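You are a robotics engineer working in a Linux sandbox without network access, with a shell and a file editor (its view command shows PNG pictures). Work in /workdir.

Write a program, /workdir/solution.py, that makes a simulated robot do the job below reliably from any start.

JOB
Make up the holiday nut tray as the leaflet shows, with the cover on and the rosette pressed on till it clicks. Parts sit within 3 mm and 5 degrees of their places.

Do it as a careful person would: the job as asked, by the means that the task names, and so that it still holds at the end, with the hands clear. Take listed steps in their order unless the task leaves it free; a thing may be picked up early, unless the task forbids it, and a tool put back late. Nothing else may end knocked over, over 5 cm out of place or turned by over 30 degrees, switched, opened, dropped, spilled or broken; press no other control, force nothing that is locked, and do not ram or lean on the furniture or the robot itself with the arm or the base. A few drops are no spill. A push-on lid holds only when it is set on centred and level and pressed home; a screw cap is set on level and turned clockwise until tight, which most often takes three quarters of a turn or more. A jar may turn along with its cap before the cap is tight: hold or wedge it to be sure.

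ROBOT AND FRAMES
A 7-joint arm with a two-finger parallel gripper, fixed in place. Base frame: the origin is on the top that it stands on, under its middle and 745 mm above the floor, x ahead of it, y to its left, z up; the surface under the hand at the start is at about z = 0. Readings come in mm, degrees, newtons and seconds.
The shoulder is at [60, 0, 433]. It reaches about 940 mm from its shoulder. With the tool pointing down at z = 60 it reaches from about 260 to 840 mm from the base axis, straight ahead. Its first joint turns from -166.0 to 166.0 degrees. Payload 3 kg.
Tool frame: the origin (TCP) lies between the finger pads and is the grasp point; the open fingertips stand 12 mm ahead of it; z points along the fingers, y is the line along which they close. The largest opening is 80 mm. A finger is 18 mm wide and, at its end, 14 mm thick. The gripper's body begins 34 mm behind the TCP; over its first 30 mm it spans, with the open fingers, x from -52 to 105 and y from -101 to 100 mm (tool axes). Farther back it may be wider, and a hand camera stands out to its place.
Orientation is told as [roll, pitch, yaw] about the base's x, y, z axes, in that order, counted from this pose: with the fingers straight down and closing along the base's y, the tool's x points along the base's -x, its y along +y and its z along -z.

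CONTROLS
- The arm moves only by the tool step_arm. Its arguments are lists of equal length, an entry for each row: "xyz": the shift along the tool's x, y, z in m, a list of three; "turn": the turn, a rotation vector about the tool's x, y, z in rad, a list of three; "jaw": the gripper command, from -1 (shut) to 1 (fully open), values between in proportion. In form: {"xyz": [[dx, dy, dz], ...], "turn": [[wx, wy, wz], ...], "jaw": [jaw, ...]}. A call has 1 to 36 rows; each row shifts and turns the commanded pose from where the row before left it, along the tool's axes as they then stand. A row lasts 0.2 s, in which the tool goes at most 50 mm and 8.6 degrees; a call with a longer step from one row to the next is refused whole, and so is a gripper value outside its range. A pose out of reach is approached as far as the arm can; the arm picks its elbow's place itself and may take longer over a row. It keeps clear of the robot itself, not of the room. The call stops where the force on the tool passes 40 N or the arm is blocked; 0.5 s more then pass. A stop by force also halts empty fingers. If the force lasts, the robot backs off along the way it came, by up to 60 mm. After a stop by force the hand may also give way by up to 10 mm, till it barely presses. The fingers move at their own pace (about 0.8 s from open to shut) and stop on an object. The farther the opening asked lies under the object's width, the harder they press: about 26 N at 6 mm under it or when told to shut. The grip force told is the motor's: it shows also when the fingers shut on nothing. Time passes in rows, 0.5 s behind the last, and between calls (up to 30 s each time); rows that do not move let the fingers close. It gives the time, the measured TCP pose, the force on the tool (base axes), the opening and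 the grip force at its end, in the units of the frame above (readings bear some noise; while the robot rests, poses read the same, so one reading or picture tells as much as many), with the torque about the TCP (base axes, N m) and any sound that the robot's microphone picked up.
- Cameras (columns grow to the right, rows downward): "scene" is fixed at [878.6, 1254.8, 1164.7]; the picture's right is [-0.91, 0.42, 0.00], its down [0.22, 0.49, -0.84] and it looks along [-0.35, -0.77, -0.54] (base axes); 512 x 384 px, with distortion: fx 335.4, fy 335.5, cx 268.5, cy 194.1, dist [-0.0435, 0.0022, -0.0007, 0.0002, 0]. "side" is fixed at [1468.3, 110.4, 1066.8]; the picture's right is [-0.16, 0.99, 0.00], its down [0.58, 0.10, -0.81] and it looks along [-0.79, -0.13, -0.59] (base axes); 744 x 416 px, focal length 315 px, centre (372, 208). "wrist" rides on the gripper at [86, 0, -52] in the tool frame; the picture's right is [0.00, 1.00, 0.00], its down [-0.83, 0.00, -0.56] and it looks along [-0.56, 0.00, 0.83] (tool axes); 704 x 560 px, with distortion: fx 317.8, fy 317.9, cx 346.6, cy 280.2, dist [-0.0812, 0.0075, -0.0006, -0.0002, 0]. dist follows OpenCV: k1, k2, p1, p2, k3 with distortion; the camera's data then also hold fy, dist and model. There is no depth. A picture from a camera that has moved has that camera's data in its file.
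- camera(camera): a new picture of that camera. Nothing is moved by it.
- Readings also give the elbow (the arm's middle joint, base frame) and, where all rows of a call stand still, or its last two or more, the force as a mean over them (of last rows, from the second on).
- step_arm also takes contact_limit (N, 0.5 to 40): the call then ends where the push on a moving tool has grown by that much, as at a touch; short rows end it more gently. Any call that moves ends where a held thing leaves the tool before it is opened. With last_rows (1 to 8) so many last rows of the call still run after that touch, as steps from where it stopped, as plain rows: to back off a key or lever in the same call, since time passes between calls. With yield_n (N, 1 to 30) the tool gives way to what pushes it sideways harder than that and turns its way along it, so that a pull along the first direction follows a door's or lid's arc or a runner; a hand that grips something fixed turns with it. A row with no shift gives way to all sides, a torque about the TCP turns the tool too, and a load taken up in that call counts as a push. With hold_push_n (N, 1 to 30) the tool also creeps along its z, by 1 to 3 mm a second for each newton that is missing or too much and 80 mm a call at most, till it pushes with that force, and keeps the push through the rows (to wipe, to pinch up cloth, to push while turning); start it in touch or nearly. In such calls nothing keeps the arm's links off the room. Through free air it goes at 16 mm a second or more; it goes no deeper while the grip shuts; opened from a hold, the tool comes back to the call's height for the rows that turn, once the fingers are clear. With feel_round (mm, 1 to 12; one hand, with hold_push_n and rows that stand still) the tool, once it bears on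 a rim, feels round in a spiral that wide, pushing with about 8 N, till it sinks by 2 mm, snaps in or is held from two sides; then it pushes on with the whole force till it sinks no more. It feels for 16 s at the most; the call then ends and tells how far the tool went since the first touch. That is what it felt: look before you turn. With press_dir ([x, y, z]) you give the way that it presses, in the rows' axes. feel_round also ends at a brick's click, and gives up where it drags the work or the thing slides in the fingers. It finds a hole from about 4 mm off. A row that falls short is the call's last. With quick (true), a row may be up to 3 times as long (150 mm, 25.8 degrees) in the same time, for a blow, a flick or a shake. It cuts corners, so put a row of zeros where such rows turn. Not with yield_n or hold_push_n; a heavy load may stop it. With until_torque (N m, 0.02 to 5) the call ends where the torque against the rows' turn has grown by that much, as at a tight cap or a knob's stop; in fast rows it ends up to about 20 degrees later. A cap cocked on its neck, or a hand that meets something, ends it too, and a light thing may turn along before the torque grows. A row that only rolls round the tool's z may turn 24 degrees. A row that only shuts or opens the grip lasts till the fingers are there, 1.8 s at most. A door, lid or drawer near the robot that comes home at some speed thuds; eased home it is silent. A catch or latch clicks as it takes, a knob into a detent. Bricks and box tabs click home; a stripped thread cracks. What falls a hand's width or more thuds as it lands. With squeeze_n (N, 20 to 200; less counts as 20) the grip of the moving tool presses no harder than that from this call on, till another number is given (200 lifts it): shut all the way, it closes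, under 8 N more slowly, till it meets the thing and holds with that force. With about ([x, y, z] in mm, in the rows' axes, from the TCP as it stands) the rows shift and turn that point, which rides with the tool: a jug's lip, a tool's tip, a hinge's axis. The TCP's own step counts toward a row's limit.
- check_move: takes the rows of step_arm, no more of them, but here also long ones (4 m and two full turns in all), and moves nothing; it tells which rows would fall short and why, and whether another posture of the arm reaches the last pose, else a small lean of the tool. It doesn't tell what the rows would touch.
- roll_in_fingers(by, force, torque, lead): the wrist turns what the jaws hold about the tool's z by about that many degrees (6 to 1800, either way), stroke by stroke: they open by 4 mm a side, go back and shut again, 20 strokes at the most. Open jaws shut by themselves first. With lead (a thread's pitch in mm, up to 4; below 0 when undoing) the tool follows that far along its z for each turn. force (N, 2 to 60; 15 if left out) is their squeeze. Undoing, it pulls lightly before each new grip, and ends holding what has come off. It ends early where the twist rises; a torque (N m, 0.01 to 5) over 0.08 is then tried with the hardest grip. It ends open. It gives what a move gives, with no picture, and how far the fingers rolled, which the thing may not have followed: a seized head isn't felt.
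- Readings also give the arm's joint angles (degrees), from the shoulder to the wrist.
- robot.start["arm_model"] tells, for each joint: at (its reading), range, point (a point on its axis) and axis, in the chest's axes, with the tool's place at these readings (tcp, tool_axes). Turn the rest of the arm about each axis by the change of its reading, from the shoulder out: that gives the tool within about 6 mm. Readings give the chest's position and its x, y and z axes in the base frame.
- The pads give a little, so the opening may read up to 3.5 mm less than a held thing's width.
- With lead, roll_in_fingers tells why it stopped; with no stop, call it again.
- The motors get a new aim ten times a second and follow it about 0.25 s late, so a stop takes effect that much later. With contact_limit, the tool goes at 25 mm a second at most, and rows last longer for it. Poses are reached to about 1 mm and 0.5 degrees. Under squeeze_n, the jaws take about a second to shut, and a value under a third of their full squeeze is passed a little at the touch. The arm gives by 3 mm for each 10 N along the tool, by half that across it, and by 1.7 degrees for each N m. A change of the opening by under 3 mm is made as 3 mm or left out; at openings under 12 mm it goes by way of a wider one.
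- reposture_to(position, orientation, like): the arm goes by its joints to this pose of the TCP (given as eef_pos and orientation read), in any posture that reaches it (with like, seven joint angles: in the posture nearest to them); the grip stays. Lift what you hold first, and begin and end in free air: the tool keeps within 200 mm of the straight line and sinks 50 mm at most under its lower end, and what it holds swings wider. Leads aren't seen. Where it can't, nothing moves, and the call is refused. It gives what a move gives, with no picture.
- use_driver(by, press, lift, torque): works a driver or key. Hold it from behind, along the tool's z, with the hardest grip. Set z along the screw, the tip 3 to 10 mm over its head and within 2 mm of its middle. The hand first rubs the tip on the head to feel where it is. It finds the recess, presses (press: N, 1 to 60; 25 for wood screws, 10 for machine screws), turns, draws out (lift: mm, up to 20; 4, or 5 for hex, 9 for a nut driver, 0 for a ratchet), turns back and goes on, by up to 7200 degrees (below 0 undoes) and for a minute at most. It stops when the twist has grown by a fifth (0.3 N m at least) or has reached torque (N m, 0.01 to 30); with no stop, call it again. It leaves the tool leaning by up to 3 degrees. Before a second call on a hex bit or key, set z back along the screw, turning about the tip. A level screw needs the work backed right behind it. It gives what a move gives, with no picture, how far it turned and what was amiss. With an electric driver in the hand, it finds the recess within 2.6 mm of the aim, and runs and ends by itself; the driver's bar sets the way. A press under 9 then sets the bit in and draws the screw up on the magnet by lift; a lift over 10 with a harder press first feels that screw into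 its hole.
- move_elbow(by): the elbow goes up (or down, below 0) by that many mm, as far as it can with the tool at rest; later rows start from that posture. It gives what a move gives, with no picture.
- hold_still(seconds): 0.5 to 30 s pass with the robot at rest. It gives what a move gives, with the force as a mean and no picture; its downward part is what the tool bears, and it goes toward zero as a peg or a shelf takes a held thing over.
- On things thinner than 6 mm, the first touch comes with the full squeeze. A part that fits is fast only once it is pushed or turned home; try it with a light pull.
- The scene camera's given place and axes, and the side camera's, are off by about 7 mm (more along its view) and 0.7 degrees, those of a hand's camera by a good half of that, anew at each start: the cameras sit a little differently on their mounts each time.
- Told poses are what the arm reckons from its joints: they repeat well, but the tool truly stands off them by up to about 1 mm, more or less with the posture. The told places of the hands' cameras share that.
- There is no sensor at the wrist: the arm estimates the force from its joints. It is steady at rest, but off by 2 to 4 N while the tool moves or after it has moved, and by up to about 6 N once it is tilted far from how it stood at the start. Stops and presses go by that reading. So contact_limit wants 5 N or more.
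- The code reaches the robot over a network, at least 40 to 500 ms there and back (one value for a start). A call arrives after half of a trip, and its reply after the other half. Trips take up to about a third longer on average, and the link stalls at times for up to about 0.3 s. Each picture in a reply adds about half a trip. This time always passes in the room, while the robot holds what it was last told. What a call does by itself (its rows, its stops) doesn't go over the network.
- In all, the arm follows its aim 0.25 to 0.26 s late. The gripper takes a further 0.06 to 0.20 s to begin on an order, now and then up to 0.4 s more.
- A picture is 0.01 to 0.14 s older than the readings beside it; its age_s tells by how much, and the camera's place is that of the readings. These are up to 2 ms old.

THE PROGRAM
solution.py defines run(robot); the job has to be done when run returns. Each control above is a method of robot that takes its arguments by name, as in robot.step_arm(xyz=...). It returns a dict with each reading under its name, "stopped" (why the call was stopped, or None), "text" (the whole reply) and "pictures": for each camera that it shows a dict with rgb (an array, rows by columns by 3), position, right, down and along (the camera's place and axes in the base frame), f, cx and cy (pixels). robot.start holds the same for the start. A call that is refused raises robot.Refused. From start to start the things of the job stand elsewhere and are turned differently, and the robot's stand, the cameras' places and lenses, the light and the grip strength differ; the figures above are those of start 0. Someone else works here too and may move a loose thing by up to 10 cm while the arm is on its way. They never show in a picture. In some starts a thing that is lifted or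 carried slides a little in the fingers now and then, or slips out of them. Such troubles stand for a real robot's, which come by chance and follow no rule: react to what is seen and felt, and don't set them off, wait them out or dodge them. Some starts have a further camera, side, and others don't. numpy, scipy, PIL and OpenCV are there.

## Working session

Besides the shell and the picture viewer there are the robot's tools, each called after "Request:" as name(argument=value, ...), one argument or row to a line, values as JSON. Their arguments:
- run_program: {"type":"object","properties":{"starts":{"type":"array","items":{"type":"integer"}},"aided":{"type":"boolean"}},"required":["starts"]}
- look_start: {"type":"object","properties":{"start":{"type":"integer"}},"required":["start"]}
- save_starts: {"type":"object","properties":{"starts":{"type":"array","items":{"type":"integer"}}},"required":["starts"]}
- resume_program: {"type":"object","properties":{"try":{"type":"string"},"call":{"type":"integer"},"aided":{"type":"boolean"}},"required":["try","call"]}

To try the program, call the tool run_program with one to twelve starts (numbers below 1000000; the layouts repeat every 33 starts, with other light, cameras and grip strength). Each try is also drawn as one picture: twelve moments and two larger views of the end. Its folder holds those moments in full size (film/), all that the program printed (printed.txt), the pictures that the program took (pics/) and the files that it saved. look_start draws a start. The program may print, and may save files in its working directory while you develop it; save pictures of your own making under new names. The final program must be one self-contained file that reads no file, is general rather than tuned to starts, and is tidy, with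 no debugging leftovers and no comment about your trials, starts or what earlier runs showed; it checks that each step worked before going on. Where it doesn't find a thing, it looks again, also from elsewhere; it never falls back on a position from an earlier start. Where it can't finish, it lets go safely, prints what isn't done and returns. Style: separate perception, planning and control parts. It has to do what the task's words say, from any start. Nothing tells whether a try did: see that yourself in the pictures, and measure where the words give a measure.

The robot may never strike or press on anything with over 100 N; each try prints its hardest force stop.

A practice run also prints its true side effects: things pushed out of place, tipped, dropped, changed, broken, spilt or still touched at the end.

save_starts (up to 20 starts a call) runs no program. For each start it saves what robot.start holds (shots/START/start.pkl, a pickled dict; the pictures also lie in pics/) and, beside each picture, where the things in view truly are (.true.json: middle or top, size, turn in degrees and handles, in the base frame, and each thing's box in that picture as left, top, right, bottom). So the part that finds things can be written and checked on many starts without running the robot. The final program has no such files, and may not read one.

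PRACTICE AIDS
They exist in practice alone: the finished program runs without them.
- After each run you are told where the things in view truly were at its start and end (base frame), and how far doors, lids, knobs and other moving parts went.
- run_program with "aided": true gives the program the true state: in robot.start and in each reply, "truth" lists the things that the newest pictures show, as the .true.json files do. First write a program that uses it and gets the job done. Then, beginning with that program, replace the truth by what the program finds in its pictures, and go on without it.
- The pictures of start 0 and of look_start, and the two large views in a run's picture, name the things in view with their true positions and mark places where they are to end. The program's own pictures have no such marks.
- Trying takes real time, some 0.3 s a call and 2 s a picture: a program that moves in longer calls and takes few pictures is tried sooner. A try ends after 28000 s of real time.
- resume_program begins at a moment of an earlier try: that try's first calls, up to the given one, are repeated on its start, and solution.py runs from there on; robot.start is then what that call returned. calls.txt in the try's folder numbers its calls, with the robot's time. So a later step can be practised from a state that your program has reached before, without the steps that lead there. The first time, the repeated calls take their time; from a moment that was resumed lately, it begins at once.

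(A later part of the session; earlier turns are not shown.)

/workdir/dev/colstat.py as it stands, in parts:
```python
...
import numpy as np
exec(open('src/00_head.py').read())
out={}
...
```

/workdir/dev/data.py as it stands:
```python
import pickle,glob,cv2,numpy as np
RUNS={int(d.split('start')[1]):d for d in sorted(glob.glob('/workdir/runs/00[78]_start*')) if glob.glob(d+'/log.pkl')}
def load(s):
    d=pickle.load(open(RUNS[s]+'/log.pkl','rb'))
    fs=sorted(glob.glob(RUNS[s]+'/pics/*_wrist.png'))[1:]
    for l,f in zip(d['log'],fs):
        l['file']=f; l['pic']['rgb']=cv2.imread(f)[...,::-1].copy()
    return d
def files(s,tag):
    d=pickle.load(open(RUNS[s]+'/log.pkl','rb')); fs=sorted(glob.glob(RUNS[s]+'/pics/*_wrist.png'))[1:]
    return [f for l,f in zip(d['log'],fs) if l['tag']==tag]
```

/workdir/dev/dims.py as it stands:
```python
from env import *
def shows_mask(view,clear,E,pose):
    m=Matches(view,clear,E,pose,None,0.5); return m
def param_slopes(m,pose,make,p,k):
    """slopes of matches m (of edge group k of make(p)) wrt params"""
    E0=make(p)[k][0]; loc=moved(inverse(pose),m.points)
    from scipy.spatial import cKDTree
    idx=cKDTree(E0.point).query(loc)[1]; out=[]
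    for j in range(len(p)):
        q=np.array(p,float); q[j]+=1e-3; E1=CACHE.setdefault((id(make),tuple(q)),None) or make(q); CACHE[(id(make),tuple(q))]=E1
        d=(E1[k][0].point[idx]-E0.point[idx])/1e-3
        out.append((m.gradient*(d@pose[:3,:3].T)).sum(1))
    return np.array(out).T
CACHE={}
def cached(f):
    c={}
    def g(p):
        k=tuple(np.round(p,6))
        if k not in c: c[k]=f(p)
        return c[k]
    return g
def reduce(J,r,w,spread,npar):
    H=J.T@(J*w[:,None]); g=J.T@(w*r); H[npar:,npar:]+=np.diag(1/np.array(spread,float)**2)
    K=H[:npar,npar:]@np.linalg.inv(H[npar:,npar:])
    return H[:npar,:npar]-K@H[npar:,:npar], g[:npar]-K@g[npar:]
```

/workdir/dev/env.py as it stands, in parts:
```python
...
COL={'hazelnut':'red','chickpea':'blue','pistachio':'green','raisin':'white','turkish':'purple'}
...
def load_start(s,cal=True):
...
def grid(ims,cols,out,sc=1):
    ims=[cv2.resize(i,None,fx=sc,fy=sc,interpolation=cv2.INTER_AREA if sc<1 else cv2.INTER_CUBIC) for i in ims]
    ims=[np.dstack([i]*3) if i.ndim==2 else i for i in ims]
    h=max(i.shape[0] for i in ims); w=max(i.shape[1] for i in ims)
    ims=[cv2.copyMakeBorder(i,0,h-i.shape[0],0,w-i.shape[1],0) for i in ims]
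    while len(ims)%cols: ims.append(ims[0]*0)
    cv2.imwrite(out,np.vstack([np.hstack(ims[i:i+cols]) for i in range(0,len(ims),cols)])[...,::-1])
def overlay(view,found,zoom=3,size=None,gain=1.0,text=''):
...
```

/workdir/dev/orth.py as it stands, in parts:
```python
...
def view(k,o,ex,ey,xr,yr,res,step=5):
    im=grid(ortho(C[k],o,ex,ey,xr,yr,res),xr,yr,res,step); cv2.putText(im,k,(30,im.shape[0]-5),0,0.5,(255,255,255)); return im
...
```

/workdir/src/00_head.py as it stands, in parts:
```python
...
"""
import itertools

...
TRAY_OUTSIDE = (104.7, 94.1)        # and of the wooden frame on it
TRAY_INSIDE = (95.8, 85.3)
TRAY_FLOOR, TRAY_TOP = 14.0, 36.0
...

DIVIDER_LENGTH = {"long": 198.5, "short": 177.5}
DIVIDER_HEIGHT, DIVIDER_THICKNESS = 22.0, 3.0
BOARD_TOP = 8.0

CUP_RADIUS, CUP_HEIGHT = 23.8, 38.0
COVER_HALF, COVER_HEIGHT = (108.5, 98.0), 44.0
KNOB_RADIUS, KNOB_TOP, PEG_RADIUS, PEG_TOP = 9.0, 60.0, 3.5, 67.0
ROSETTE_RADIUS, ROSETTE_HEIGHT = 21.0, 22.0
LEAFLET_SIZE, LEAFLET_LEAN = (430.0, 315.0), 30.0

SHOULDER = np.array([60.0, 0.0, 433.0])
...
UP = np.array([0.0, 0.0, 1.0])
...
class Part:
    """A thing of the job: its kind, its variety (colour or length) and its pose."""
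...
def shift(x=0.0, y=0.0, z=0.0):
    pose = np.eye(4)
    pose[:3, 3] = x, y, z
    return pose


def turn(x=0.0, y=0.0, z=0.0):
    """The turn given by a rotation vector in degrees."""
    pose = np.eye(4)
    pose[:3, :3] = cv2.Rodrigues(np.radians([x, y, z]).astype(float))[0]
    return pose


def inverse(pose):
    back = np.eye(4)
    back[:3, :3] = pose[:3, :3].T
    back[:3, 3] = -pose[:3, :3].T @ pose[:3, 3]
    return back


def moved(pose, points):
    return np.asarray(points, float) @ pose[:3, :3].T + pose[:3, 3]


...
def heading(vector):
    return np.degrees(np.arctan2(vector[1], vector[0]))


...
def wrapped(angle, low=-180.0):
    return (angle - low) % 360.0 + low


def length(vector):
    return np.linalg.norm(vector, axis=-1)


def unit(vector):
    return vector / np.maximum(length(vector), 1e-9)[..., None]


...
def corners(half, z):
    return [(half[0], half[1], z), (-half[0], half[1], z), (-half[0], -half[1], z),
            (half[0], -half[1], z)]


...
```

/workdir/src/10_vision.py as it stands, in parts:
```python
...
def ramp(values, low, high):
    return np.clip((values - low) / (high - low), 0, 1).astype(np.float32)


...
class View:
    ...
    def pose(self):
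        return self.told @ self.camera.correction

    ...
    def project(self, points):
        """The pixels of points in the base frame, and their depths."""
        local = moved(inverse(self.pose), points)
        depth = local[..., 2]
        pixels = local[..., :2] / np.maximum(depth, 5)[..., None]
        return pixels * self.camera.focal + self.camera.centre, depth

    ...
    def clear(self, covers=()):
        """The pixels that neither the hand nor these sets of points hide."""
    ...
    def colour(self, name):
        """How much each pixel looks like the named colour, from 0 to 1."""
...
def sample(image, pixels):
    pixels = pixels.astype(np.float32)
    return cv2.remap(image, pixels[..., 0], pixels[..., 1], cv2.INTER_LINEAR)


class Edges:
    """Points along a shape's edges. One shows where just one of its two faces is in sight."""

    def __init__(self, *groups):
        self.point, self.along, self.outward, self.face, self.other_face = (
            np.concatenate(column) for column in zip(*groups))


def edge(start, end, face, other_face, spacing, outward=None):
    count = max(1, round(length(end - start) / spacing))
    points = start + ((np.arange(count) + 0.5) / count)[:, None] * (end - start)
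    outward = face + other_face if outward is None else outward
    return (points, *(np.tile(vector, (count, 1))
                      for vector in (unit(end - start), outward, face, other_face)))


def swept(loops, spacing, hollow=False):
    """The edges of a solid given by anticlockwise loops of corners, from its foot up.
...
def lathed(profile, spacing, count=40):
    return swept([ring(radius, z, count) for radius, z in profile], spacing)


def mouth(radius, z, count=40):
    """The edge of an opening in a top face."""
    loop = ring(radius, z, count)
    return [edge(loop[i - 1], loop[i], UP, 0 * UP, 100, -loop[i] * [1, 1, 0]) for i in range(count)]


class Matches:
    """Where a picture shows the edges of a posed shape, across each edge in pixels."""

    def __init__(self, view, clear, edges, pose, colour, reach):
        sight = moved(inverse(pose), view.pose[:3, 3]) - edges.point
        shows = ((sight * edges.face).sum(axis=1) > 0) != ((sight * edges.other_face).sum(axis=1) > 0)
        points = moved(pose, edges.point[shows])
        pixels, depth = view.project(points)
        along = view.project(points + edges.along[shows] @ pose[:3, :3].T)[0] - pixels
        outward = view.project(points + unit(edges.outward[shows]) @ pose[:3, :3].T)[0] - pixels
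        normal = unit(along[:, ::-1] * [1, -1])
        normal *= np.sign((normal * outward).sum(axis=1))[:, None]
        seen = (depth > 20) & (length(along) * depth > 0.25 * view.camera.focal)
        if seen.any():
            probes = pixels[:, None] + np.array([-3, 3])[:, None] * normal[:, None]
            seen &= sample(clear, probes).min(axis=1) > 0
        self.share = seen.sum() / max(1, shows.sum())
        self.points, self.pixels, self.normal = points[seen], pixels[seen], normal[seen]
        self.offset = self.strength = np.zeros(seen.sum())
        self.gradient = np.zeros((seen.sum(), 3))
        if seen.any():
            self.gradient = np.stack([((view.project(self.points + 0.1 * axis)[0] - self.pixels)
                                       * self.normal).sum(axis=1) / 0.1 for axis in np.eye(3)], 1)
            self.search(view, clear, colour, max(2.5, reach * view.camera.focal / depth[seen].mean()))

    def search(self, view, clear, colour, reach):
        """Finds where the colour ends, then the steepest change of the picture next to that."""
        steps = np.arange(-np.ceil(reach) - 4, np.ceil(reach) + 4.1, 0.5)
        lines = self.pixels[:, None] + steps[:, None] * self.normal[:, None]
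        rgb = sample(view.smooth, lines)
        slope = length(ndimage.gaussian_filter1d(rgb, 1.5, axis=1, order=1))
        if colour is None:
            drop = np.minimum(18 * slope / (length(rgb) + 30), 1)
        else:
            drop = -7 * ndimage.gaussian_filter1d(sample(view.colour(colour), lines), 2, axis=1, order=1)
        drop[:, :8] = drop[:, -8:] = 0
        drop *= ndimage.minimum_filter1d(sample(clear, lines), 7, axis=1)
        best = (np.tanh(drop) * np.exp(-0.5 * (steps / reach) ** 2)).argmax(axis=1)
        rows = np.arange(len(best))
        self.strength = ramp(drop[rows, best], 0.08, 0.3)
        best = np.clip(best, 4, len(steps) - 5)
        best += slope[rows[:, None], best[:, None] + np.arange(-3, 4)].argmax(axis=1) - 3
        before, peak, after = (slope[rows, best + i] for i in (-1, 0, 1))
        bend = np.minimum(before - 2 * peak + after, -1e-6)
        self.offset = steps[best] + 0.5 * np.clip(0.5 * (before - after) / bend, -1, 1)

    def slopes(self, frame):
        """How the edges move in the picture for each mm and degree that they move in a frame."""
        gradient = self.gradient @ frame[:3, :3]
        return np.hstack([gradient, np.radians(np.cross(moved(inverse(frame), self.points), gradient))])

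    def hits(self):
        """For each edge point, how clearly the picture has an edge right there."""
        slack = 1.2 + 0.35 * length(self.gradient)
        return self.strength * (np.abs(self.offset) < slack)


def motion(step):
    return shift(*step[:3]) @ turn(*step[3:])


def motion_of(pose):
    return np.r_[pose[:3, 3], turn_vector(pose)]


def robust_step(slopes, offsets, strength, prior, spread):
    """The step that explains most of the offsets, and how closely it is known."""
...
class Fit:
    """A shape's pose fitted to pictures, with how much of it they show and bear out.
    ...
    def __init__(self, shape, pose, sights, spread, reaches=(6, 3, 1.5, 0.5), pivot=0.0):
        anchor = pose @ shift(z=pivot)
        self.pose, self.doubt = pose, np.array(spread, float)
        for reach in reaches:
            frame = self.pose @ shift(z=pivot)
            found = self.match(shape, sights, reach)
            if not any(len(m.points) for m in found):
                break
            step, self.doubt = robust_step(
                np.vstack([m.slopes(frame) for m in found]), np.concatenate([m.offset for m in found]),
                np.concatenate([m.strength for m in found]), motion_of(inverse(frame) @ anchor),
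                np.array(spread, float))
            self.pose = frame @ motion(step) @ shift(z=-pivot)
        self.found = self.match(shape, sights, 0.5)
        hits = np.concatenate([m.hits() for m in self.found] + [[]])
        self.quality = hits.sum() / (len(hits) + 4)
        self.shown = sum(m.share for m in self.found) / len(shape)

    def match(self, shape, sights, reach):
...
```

View /workdir/pics/m1.png

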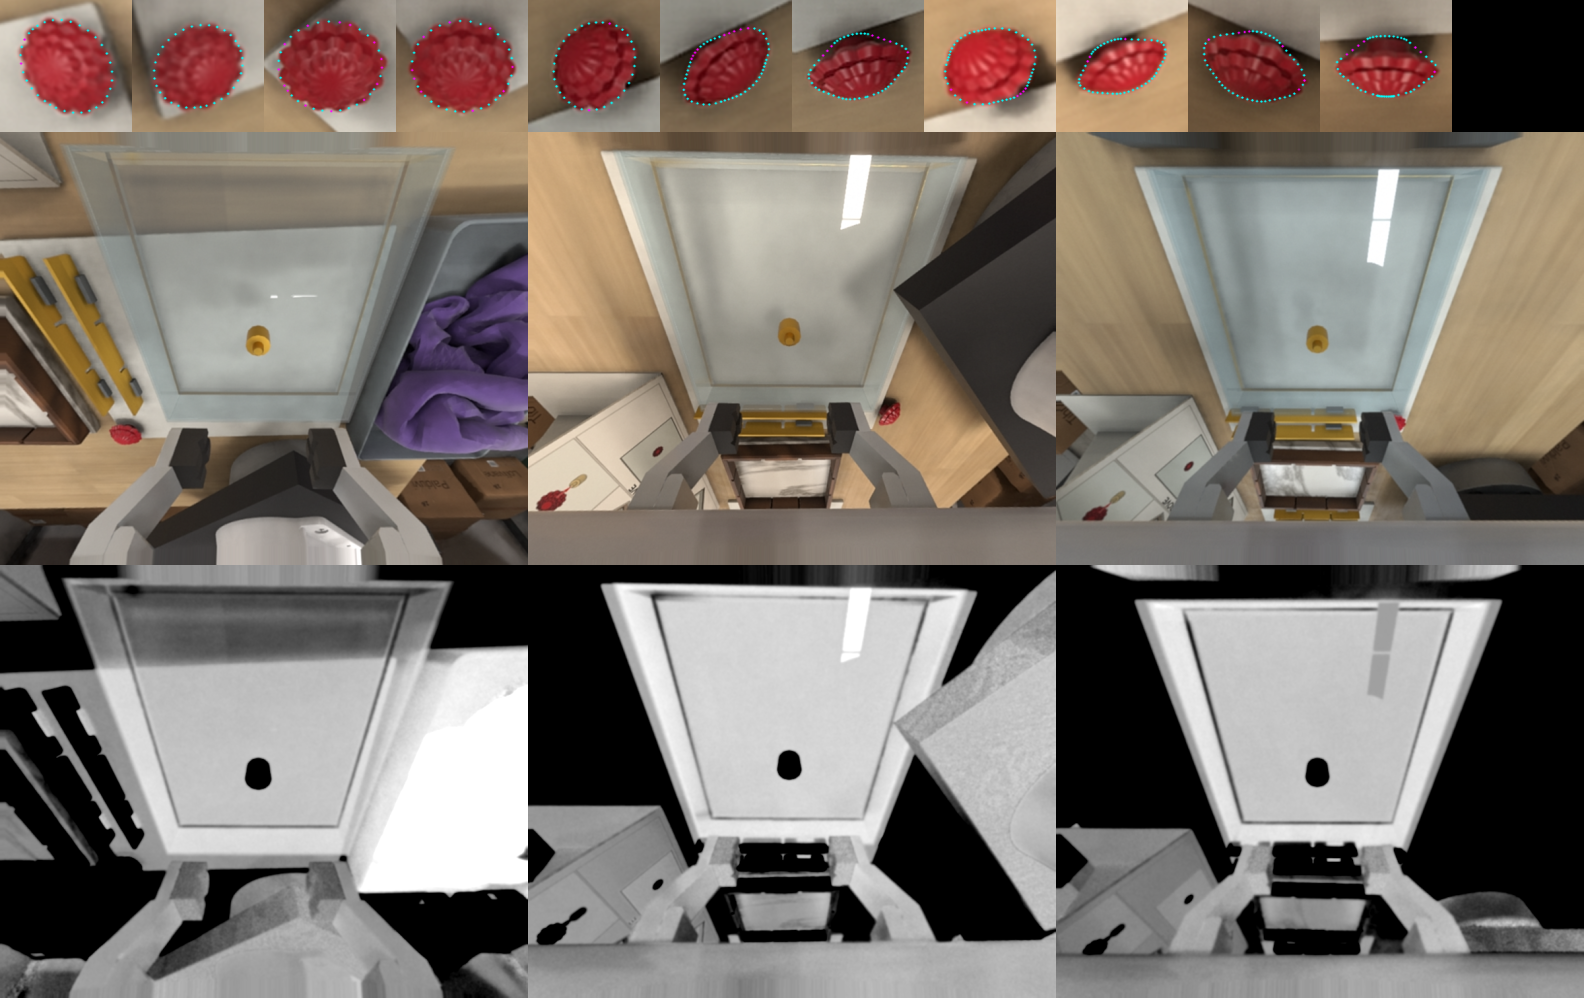

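```bash
cd /workdir && python3 - <<'EOF'
s=open('src/10_vision.py').read()
i=s.index('    def search(self'); j=s.index('    def slopes(self')
s=s[:i]+'''    def search(self, view, clear, colour, reach, scale):
        """Finds where the colour ends, then the steepest change of the picture next to that.

        With no colour any change counts; "rim" stands for a thin gold line behind glass.
        """
        steps = np.arange(-np.ceil(reach) - 4, np.ceil(reach) + 4.1, 0.5)
        lines = self.pixels[:, None] + steps[:, None] * self.normal[:, None]
        rgb = sample(view.smooth, lines)
        sharp = length(ndimage.gaussian_filter1d(rgb, 1.5, axis=1, order=1))
        if colour is None:
            mark = 18 * sharp / (length(rgb) + 30)
        elif colour == "rim":
            width = max(2.5, 1.8 * scale)
            tint = sample(view.colour("glass"), lines)
            sharp = ndimage.gaussian_filter1d(tint, width, axis=1, order=2, truncate=6) * width ** 2
            mark = 2.5 * (sharp - width * np.abs(ndimage.gaussian_filter1d(tint, width, axis=1, order=1)))
        else:
            mark = -7 * ndimage.gaussian_filter1d(sample(view.colour(colour), lines), 2, axis=1, order=1)
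        mark[:, :8] = mark[:, -8:] = 0
        mark *= ndimage.minimum_filter1d(sample(clear, lines), 7, axis=1)
        best = (np.tanh(1.5 * mark) * np.exp(-0.5 * (steps / reach) ** 2)).argmax(axis=1)
        rows = np.arange(len(best))
        self.strength = ramp(mark[rows, best], 0.08, 0.3)
        best = np.clip(best, 4, len(steps) - 5)
        best += sharp[rows[:, None], best[:, None] + np.arange(-3, 4)].argmax(axis=1) - 3
        before, peak, after = (sharp[rows, best + i] for i in (-1, 0, 1))
        bend = np.minimum(before - 2 * peak + after, -1e-6)
        self.offset = steps[best] + 0.5 * np.clip(0.5 * (before - after) / bend, -1, 1)

'''+s[j:]
s=s.replace("""            self.search(view, clear, colour, max(2.5, reach * view.camera.focal / depth[seen].mean()))
""","""            scale = view.camera.focal / depth[seen].mean()
            self.search(view, clear, colour, max(2.5, reach * scale), scale)
""")
s=s.replace('''class Matches:''','''def line_loop(loop, spacing):
    """A line that shows from all sides."""
    loop = np.array(loop, float)
    groups = []
    for start, end in zip(np.roll(loop, 1, axis=0), loop):
        outward = np.cross(unit(end - start), UP)
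        groups.append(edge(start, end, UP, -UP, spacing, outward + UP / 7))
    return groups


class Matches:''')
open('src/10_vision.py','w').write(s)
EOF
cat > dev/t_cov.py <<'EOF'
from dims import *
make=cached(lambda p:[(Edges(*line_loop(corners(p[0:2],p[2]),3)),'rim'),(Edges(*swept([corners(p[3:5],0),corners(p[3:5],p[5])],3)),'glass'),(Edges(*lathed([(p[6],p[5]),(p[6],p[7])],1.5,24)),'gold')])
p=np.array([107.5,97,1,108.5,98,44,9,60])
for it in range(3):
  H=np.eye(len(p))*.5; g=0; ims=[]
  for s in sorted(data.RUNS):
    cam,V,T=load_start(s); c=[q for q in T if q.kind=='cover'][0]; c.pose[2,3]=8; sights=[]
    for v in V:
        px,d=v.project(c.middle)
        if 60<d<520 and 100<px[0]<700 and 100<px[1]<400: sights.append((v,v.clear()))
    sp=[5,5,.3,.05,.05,3]
    f=Fit(make(p),c.pose,sights,sp,(4,3,2,1,.5))
    J=np.vstack([np.hstack([param_slopes(m,f.pose,make,p,i%3),m.slopes(f.pose)]) for i,m in enumerate(f.found) if len(m.points)])
    r=np.concatenate([m.offset for m in f.found]); w=np.concatenate([m.strength for m in f.found])/(1+(r/1.5)**2)**2
    r=r+J[:,len(p):]@motion_of(inverse(c.pose)@f.pose)
    h,gg=reduce(J,r,w,sp,len(p)); H+=h; g=g+gg
    if it==2:
        print(s,len(sights),motion_of(inverse(c.pose)@f.pose)[[0,1,2,5]],[(v.tag[:6],[round(float(m.hits().mean()),1) for m in f.found[3*i:3*i+3] if len(m.points)]) for i,(v,_) in enumerate(sights)][-3:])
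        if s in(0,24): ims+=[overlay(v,f.found[3*i:3*i+3],390) for i,(v,_) in enumerate(sights)][-2:]
  p=p+np.linalg.solve(H,g); print(p)
grid(ims,4,'pics/m1.png')
EOF
python3 dev/t_cov.py
```

```text
[108.24  97.52   2.3  108.25  97.87  44.04   8.7   59.99]
[108.41  97.75   2.62 108.11  97.78  44.27   8.63  59.97]
0 4 [ 0.1  -0.11  0.85 -0.39] [('survey', [0.2, 0.7, 1.0]), ('coverf', [0.3, 1.0, 1.0]), ('cover', [0.8, 0.7, 1.0])]
1 4 [-0.85  0.13 -0.04  0.17] [('div', [0.9, 0.3, 0.9]), ('coverf', [0.2, 0.7, 1.0]), ('cover', [0.7, 0.9, 1.0])]
2 6 [-0.36 -0.17 -0.26 -0.05] [('coverf', [0.5, 1.0, 0.7]), ('coverf', [0.6, 1.0, 1.0]), ('cover', [0.8, 0.9, 0.9])]
4 5 [ 1.13  0.95  0.52 -0.11] [('div', [0.8, 0.3, 0.9]), ('coverf', [0.3, 0.9, 1.0]), ('cover', [0.9, 0.8, 1.0])]
7 6 [ 0.98 -0.78  0.11 -0.13] [('coverf', [0.6, 1.0, 0.7]), ('coverf', [0.5, 1.0, 1.0]), ('cover', [0.9, 1.0, 1.0])]
9 4 [ 0.43 -0.87  0.69 -0.13] [('survey', [0.4, 0.9, 1.0]), ('coverf', [0.3, 1.0, 1.0]), ('cover', [0.8, 0.7, 1.0])]
14 5 [-0.19  0.86  0.4   0.05] [('coverf', [0.5, 1.0, 1.0]), ('coverf', [0.4, 0.8, 1.0]), ('cover', [0.9, 0.6, 1.0])]
17 4 [0.   1.18 0.64 0.03] [('survey', [0.4, 0.9, 0.9]), ('coverf', [0.5, 1.0, 1.0]), ('cover', [0.8, 0.7, 1.0])]
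19 2 [-0.77 -0.35  0.06 -0.06] [('survey', [0.3, 0.6, 1.0]), ('survey', [0.1, 0.8, 0.7])]
24 2 [-1.6  -0.58  0.43  0.1 ] [('div', [0.9, 0.5, 0.9]), ('cover', [0.9, 0.8, 1.0])]
25 6 [0.89 0.39 0.76 0.04] [('coverf', [0.4, 0.9, 1.0]), ('coverf', [0.3, 0.9, 1.0]), ('cover', [0.9, 0.9, 1.0])]
29 4 [-0.1   0.76  0.46 -0.02] [('survey', [0.3, 0.9, 0.8]), ('coverf', [0.4, 1.0, 1.0]), ('cover', [0.9, 0.8, 1.0])]
31 5 [-0.15  0.14  0.43  0.02] [('coverf', [0.3, 0.9, 0.9]), ('coverf', [0.2, 0.9, 1.0]), ('cover', [0.7, 0.5, 1.0])]
[108.49  97.83   2.64 108.03  97.72  44.34   8.61  59.92]
```

View /workdir/pics/m1.png

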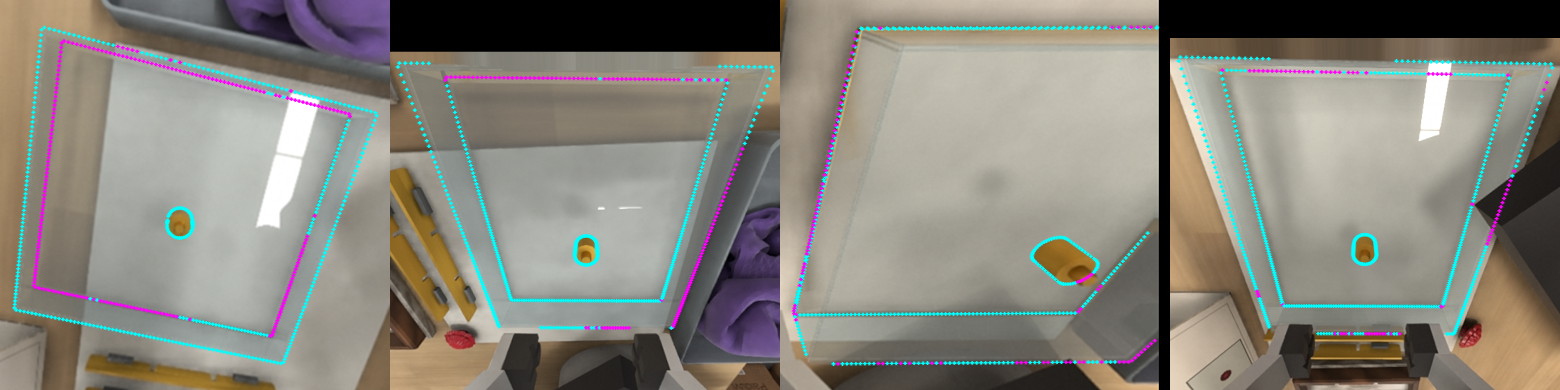

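```bash
cd /workdir && python3 - <<'EOF'
s=open('src/10_vision.py').read()
s=s.replace('''        hits = np.concatenate([m.hits() for m in self.found] + [[]])
        self.quality = hits.sum() / (len(hits) + 4)
        self.shown = sum(m.share for m in self.found) / len(shape)
''','''        hits = [np.concatenate([m.hits() for m in self.found[i::len(shape)]] + [[]])
                for i in range(len(shape))]
        self.scores = [h.sum() / (len(h) + 2) for h in hits]
        self.quality = np.mean([score for score, h in zip(self.scores, hits) if len(h) > 3] or 0)
        self.shown = sum(m.share for m in self.found) / len(shape)
''')
s=s.replace('''    def __init__(self, *groups):
        self.point, self.along, self.outward, self.face, self.other_face = (
            np.concatenate(column) for column in zip(*groups))
''','''    def __init__(self, groups):
        self.point, self.along, self.outward, self.face, self.other_face = (
            np.concatenate(column) for column in zip(*groups))
''')
open('src/10_vision.py','w').write(s)
h=open('src/00_head.py').read()
h=h.replace('"long": 198.5','"long": 198.2').replace('COVER_HALF, COVER_HEIGHT = (108.5, 98.0), 44.0','COVER_HALF, COVER_HEIGHT = (108.3, 97.8), 44.3').replace('KNOB_RADIUS, KNOB_TOP, PEG_RADIUS, PEG_TOP = 9.0','KNOB_RADIUS, KNOB_TOP, PEG_RADIUS, PEG_TOP = 8.7').replace('(430.0, 315.0), 30.0','(420.0, 305.0), 30.0')
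h=h.replace('''CUP_RADIUS, CUP_HEIGHT = 23.8, 38.0
''','''CUP_RADIUS, CUP_HEIGHT, CUP_MOUTH = 23.7, 38.0, 20.3
CUP_PROFILE = ((19.4, 0), (21.8, 11), (23.2, 22), (CUP_RADIUS, CUP_HEIGHT))    # radius, height
''').replace('''ROSETTE_RADIUS, ROSETTE_HEIGHT = 21.0, 22.0
''','''ROSETTE_RADIUS, ROSETTE_HEIGHT = 21.0, 22.0
ROSETTE_PROFILE = ((9, 0), (20.8, 10.5), (19.4, 13.5), (10.8, 20), (4, ROSETTE_HEIGHT))
''')
open('src/00_head.py','w').write(h)
EOF
cat > src/20_detect.py <<'EOF'
# =============================================================================
# Perception: how the parts look, and finding them
# =============================================================================

FRAME_TOP = 34.0                    # the top of the tray's wooden frame
FRAME = Edges(swept([corners(TRAY_OUTSIDE, TRAY_FLOOR), corners(TRAY_OUTSIDE, FRAME_TOP),
                     corners(TRAY_INSIDE, FRAME_TOP), corners(TRAY_INSIDE, TRAY_FLOOR)], 3, True))
KNOB = Edges(lathed([(KNOB_RADIUS, COVER_HEIGHT), (KNOB_RADIUS, KNOB_TOP)], 1.5, 24))
PIVOT = {"tray": 25.0, "divider": 11.0, "cup": 30.0, "cover": 50.0, "rosette": 12.0}
GOOD_FIT = {"tray": 0.55, "divider": 0.5, "cup": 0.55, "cover": 0.55, "rosette": 0.55}


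@functools.cache
def looks(kind, variety):
    """A part's edges, each set with the colour that lies inside it."""
    if kind == "tray":
        return [(FRAME, "brown")]
    if kind == "divider":
        half = (DIVIDER_LENGTH[variety] / 2, DIVIDER_THICKNESS / 2)
        box = [corners(half, 0), corners(half, DIVIDER_HEIGHT)]
        return [(Edges(e for e in swept(box, 3) if abs(e[1][0, 0]) > 0.5), "gold"),
                (Edges(e for e in swept(box, 0.8) if abs(e[1][0, 0]) < 0.5), "gold")]
    if kind == "cup":
        return [(Edges(lathed(CUP_PROFILE, 4)), None if variety == "white" else variety),
                (Edges(mouth(CUP_MOUTH, CUP_HEIGHT)), variety)]
    if kind == "cover":
        return [(KNOB, "gold"), (Edges(line_loop(corners(COVER_HALF, 2.6), 3)), "rim"),
                (Edges(swept([corners(COVER_HALF, 0), corners(COVER_HALF, COVER_HEIGHT)], 3)), "glass")]
    return [(Edges(lathed(ROSETTE_PROFILE, 3)), "red")]


def fit_part(part, pose, sights, slack, lean=None, sink=None):
    """Fits a part that may be off this pose by slack (mm), lean (degrees) and sink (mm)."""
    round_part = part.kind in ("cup", "rosette")
    lean = {"tray": 0.05, "divider": 3, "cover": 1}.get(part.kind, 12) if lean is None else lean
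    sink = (0.3 if part.kind == "tray" else 6) if sink is None else sink
    spread = [slack, slack, sink, lean, lean, 0.01 if round_part else slack / 1.5]
    reaches = [reach for reach in (14, 10, 7, 5, 3.5) if reach <= slack] + [2.5, 1.5, 0.5]
    return Fit(looks(part.kind, part.variety), pose, sights, spread, reaches, PIVOT[part.kind])


def showing(sights, point, border=0):
    """Those of the sights that have this point in their picture."""
    chosen = []
    for view, clear in sights:
        pixel, depth = view.project(point)
        if depth > 20 and np.all((pixel > -border) & (pixel < np.add(view.camera.size, border))):
            chosen.append((view, clear))
    return chosen


class Mosaic:
    """Pictures laid over each other on a level plane, as if seen from above."""

    def __init__(self, sights, area, z, cell):
        self.origin, self.cell, self.z = np.array(area[0], float), cell, z
        x, y = np.meshgrid(*(np.arange(low, high, cell, dtype=np.float32) for low, high in zip(*area)))
        points = np.dstack([x, y, np.full_like(x, z)])
        self.layers = []
        for view, clear in sights:
            pixels, depth = view.project(points)
            steepness = (view.pose[2, 3] - z) / length(points - view.pose[:3, 3])
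            weight = sample(clear, pixels) * (depth > 20) * ramp(steepness, 0.3, 0.9)
            self.layers.append((view, pixels.astype(np.float32), weight))
        self.weight = sum(weight for _, _, weight in self.layers)

    def colour(self, name):
        total = sum(weight * sample(view.colour(name), pixels) for view, pixels, weight in self.layers)
        return (total / (self.weight + 0.02)).astype(np.float32)

    def peaks(self, name, pattern, size, yaws, least, count):
        """The level poses at which a pattern of the named colour shows best.

        The pattern gives, for points (x, y), zones with the weight that the colour has in each.
        """
        image = self.colour(name)
        steps = np.arange(-(size // self.cell), size // self.cell + 1) * self.cell
        grid = np.dstack([*np.meshgrid(steps, steps), np.zeros((len(steps),) * 2)])
        best, best_yaw = np.full(image.shape, -9, np.float32), np.zeros(image.shape)
        for yaw in yaws:
            local = moved(turn(z=-yaw), grid)
            kernel = sum(weight * zone / zone.sum() for zone, weight in pattern(local[..., 0], local[..., 1]))
            score = cv2.filter2D(image, -1, kernel.astype(np.float32), borderType=cv2.BORDER_CONSTANT)
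            best_yaw[score > best] = yaw
            best = np.maximum(best, score)
        tops = np.argwhere((best == ndimage.maximum_filter(best, int(25 / self.cell))) & (best > least))
        tops = sorted(map(tuple, tops), key=lambda top: -best[top])[:count]
        return [shift(*(self.origin + self.cell * np.array(top[::-1]))) @ turn(z=best_yaw[top])
                for top in tops]


def between(values, low, high):
    return (values >= low) & (values < high)


def frame_pattern(x, y):
    out = np.maximum(abs(x) - TRAY_OUTSIDE[0], abs(y) - TRAY_OUTSIDE[1])
    sides = [between(out, -11, 2) & side for side in (x > 85, x < -85, y > 75, y < -75)]
    return [(side, 0.25) for side in sides] + [(between(out, -45, -22), -0.8), (between(out, 12, 28), -0.5)]


def strip_pattern(x, y):
    along = abs(x) < DIVIDER_LENGTH["short"] / 2 + 4
    return [(along & (abs(y) < 3), 1), (along & between(abs(y), 17, 22), -0.5)]


def cup_pattern(x, y):
    radius = np.hypot(x, y)
    return [(between(radius, 19.5, 24.5), 1), (radius < 16, -1)]


def spot_pattern(size):
    return lambda x, y: [(np.hypot(x, y) < 0.85 * size, 1), (between(np.hypot(x, y), size + 7, size + 16), -1)]


def cover_fits(cover, spot, sights):
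    """The cover round a knob seen at this spot, turned as its glass shows."""
    knob = Fit([(KNOB, "gold")], spot, sights, [8, 8, 6, 0.1, 0.1, 0.01], (8, 5, 3, 1.5, 0.5), KNOB_TOP)
    if knob.quality < 0.5:
        return []
    outline = looks("cover", "")[1:]

    def support(yaw):
        found = [Matches(view, clear, edges, knob.pose @ turn(z=yaw), colour, 2.5)
                 for view, clear in sights for edges, colour in outline]
        return sum((m.strength * (np.abs(m.offset) < 2.5 * length(m.gradient))).sum() for m in found)

    yaw = max(range(0, 180, 3), key=support)
    return [fit_part(cover, knob.pose @ turn(z=yaw + quarter), sights, 4) for quarter in (0, 90)]


def candidates(kind, varieties, sights, area):
    """Parts of this kind that stand the right way up in the area, the surest first."""
    found = []
    if kind == "tray":
        spots = Mosaic(sights, area, 26, 4).peaks("brown", frame_pattern, 180, range(0, 180, 4), 0.15, 3)
        tries = [("", spot @ turn(z=quarter)) for spot in spots for quarter in (0, 90)]
    elif kind == "divider":
        spots = Mosaic(sights, area, 20, 3).peaks("gold", strip_pattern, 96, range(0, 180, 3), 0.3, 8)
        tries = [(variety, spot @ shift(z=BOARD_TOP)) for spot in spots for variety in varieties]
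    elif kind == "cup":
        mosaic = Mosaic(sights, area, 43, 2)
        tries = [(variety, spot @ shift(z=5)) for variety in varieties
                 for spot in mosaic.peaks(variety, cup_pattern, 26, [0], 0.2, 6)]
    elif kind == "rosette":
        spots = Mosaic(sights, area, 17, 2).peaks("red", spot_pattern(ROSETTE_RADIUS), 38, [0], 0.25, 5)
        tries = [("", spot @ shift(z=5)) for spot in spots]
    else:
        spots = Mosaic(sights, area, 62, 2).peaks("gold", spot_pattern(KNOB_RADIUS), 26, [0], 0.3, 4)
        tries = [("", spot @ shift(z=BOARD_TOP)) for spot in spots]
    for variety, pose in tries:
        part = Part(kind, variety, pose)
        near = showing(sights, part.middle, 60 if kind in ("tray", "divider") else 0)
        if kind == "cover":
            fits = cover_fits(part, pose, near)
        else:
            fits = [fit_part(part, pose, near, 14 if kind in ("tray", "divider") else 7)]
        for fit in fits:
            found.append((fit, Part(kind, variety, fit.pose)))
    found.sort(key=lambda pair: -pair[0].quality)
    return found


def calibrate(camera, views, tray):
    """Finds the camera's true seat from pictures of the tray taken from several sides."""
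    masks = [view.clear() for view in views]
    spread = np.r_[[6] * 3, [0.8] * 3, 20, 20, 0.01, 0.01, 0.01, 5,
                   np.tile([0.4, 0.4, 0.4, 0.06, 0.06, 0.06], len(views))]
    for reach in (12, 8, 5, 3, 2, 1, 0.5):
        found = [Matches(view, mask, FRAME, tray.pose, "brown", reach)
                 for view, mask in zip(views, masks)]
        rows = []
        for i, (view, matches) in enumerate(zip(views, found)):
            row = np.zeros((len(matches.points), len(spread)))
            row[:, :6] = row[:, 12 + 6 * i:18 + 6 * i] = -matches.slopes(view.pose)
            row[:, 6:12] = matches.slopes(tray.pose)
            rows.append(row)
        prior = np.zeros(len(spread))
        prior[:6] = motion_of(inverse(camera.correction))
        step, doubt = robust_step(np.vstack(rows), np.concatenate([m.offset for m in found]),
                                  np.concatenate([m.strength for m in found]), prior, spread)
        camera.correction = camera.correction @ motion(step[:6])
        tray.pose = tray.pose @ motion(step[6:12])
    camera.calibrated = True
    return doubt[:3].max()


def raised_points(sights):
    """Points well above the table that two pictures agree on."""
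    sift, marks, points = cv2.SIFT_create(1500), [], [np.zeros((0, 3))]
    for view, clear in sights:
        keys, codes = sift.detectAndCompute(cv2.cvtColor(view.rgb, cv2.COLOR_RGB2GRAY), clear)
        if len(keys) > 10:
            slopes = (np.array([key.pt for key in keys]) - view.camera.centre) / view.camera.focal
            rays = unit(np.c_[slopes, np.ones(len(keys))]) @ view.pose[:3, :3].T
            marks.append((view.pose[:3, 3], rays, codes))
    for (eye, rays, codes), (other_eye, other_rays, other_codes) in itertools.combinations(marks, 2):
        pairs = [(best.queryIdx, best.trainIdx) for best, second
                 in cv2.BFMatcher().knnMatch(codes, other_codes, 2) if best.distance < 0.8 * second.distance]
        if pairs:
            a, b = rays[np.array(pairs)[:, 0]], other_rays[np.array(pairs)[:, 1]]
            cross, base = np.cross(a, b), other_eye - eye
            square = (cross ** 2).sum(axis=1) + 1e-9
            reach = (np.cross(base, b) * cross).sum(axis=1) / square
            good = (np.abs(unit(cross) @ base) < 3) & (square > 0.01) & between(reach, 80, 1000)
            points.append((eye + reach[:, None] * a)[good])
    points = np.vstack(points)
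    return points[between(points[:, 2], 45, 300)]


def find_leaflet(sights):
    """The leaning sheet's pose (x along its foot, y up its face) and width, or None."""
    points = raised_points(sights)
    best, pose = np.zeros((0, 3)), None
    for yaw in np.arange(0, 360, 0.5):
        lean = turn(z=yaw) @ turn(x=90 - LEAFLET_LEAN)
        local = moved(inverse(lean), points)
        for _ in local[:1]:
            level = local[(np.abs(local[:, 2] - local[:, [2]]) < 4).sum(axis=1).argmax(), 2]
            on_sheet = local[np.abs(local[:, 2] - level) < 4]
            if len(on_sheet) > len(best):
                best, pose = on_sheet, lean
    if len(best) < 12:
        return None
    low, high = np.sort(best[:, 0])[[1, -2]]
    level = np.median(best[:, 2])
    foot = -level * np.tan(np.radians(LEAFLET_LEAN))
    width = max(LEAFLET_SIZE[0], 2 * LEAFLET_SIZE[0] - (high - low))
    return pose @ shift((low + high) / 2, foot, level), width, len(best), len(points)
EOF
sed -i 's/^import itertools/import functools\nimport itertools/' src/00_head.py
cat > dev/t_det.py <<'EOF'
from env import *
AREA=((-250,-750),(1050,750))
for s in ([int(a) for a in sys.argv[1:]] or sorted(data.RUNS)):
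    cam,V,T=load_start(s,False); V=[v for v in V if v.tag=='survey']; t=time.time()
    sights=[(v,v.clear()) for v in V]
    def show(found,kind):
        out=[]
        for f,p in found:
            c=[q for q in T if q.kind==kind and q.variety==p.variety]; d=min(length(q.middle-p.middle) for q in c)
            out.append('%s%s%.2f/%.1f'%('' if d<6 else '!',p.variety[:1],f.quality,f.shown)+('(%.0f)'%d if 2.5<d<6 else ''))
        print('  ',kind,' '.join(out))
    f=candidates('tray',[''],sights,AREA); tray=f[0][1]
    d=calibrate(cam,[v for v,_ in showing(sights,tray.middle,60)],tray)
    print(s,'doubt %.1f'%d,motion_of(inverse(pickle.load(open('dev/cal.pkl','rb'))[s])@cam.correction)[:3],end=''); show(f,'tray')
    sights=[(v,v.clear()) for v in V]
    for kind,vs in (('divider',['long','short']),('cup',list(COL.values())),('rosette',['']),('cover',[''])):
        show(candidates(kind,vs,sights,AREA),kind)
    t1=time.time(); L=find_leaflet(sights)
    D=[p for p in T if p.variety=='long']; o=np.mean([p.middle for p in D],0); v=D[0].pose[:3,0]; u=np.array([v[1],-v[0],0])
    if L: print('   leaflet u %.0f v %.0f z %.0f yaw %.1f w %.0f'%((L[0][:3,3]-o)@u,(L[0][:3,3]-o)@v,L[0][2,3],wrapped(heading(L[0][:3,0])-heading(u)),L[1]),L[2:],'t %.1f %.1f'%(t1-t,time.time()-t1))
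    else: print('   no leaflet')
EOF
python3 dev/t_det.py 0 2 19 25
```

```text
0 doubt 5.8 [ -1.48   4.13 -12.42]   tray !0.47/0.5 0.47/3.7(3) !0.44/0.5 !0.30/3.8 !0.20/3.8 !0.17/3.9
   divider !l0.47/4.5 !s0.47/2.6 !s0.42/4.6 !l0.41/4.5 !l0.41/2.6 !s0.38/4.5
   cup !r0.50/3.1 !g0.46/3.2 !b0.44/4.0 !w0.41/1.8 !r0.37/4.0 !b0.37/4.7 !w0.36/1.0 !w0.34/1.8 !g0.34/3.4 !w0.31/1.0 !w0.30/1.0 !w0.19/1.0 !p0.19/1.0 !p0.17/1.0 !p0.16/1.1 !p0.14/1.0 !p0.10/1.9 !p0.10/1.9 !b0.08/4.0 !g0.06/3.7
   rosette !0.56/2.0 !0.34/4.5 !0.32/3.2
   cover !0.41/1.9 !0.29/1.8
   leaflet u 191 v 167 z -0 yaw -2.5 w 519 (59, 78) t 5.3 1.0
2 doubt 3.5 [-1.79  1.07  0.22]   tray 0.96/1.9 !0.64/2.0 !0.37/2.8 !0.36/2.1 !0.24/2.8 !0.17/2.1
   divider l0.76/2.4 l0.75/2.1 !s0.74/2.3 !s0.70/2.4 s0.63/3.5 s0.52/3.5 !l0.48/3.4 !l0.31/3.6
   cup w0.89/1.9 r0.85/2.9 w0.83/4.6(4) g0.83/2.9(3) r0.82/1.2(3) g0.80/4.0 b0.73/2.5(3) b0.72/1.9 p0.67/4.0(3) !w0.54/1.9 !w0.50/1.9 !w0.35/2.8 !w0.24/1.0 !p0.11/4.0 !p0.08/3.9 !p0.08/3.9 !p0.08/3.9
   rosette 0.98/2.0 !0.49/1.4
   cover 0.55/3.2 0.28/3.2(5)
   leaflet u 277 v 161 z -0 yaw 3.0 w 456 (165, 186) t 4.7 1.1
19 doubt 3.6 [-1.73 -1.33 -0.5 ]   tray 0.44/2.0 !0.28/1.8 !0.26/1.0 !0.25/1.0 !0.19/2.8 !0.13/2.8
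   divider l0.67/2.6(3) s0.67/2.0(4) !s0.66/2.7 s0.66/2.0(4) !s0.63/2.7 l0.61/2.7(4) s0.57/2.3 s0.57/2.3 !l0.56/2.2 !l0.56/2.2 !l0.51/2.0 !l0.33/2.5
   cup g0.82/3.9 r0.82/2.9 r0.82/3.4 w0.81/1.9 g0.77/4.9 b0.77/4.9 w0.73/3.3(3) b0.68/2.7 p0.67/3.6 !w0.44/1.0 !w0.41/2.6 !w0.31/1.0 !w0.28/1.0 !p0.14/2.0 !p0.14/2.0 !p0.13/2.0 !p0.12/2.0 !p0.10/1.9
   rosette 0.73/1.0 !0.51/3.0 !0.50/4.0
   cover 0.59/1.7 0.33/1.7(3)
   leaflet u 225 v 155 z -0 yaw 4.0 w 465 (156, 173) t 4.7 1.2
25 doubt 3.6 [0.5  2.03 0.97]   tray 0.64/1.8 !0.44/1.8 !0.30/2.0 !0.29/1.9 !0.21/2.9 !0.17/2.7
   divider s0.73/2.9 s0.72/2.9 s0.72/2.8 l0.62/2.9 l0.60/2.7 !s0.58/3.0 !l0.57/3.0 !l0.57/3.0 !l0.55/2.8 !s0.41/2.6
   cup w0.92/1.9 w0.82/2.9 g0.81/3.9 r0.81/3.0 b0.74/2.3 b0.74/2.4 r0.72/3.4 p0.68/3.0(3) g0.65/2.9(3) !w0.52/1.6 !w0.37/2.4 !w0.26/2.4 !w0.25/1.2 !p0.14/4.0 !p0.14/4.0 !p0.07/3.7
   rosette 0.97/1.9 !0.52/3.0 !0.50/4.0
   cover 0.61/3.0 0.37/3.0(3)
   leaflet u 114 v 154 z -0 yaw -0.5 w 454 (151, 160) t 6.9 1.3
```

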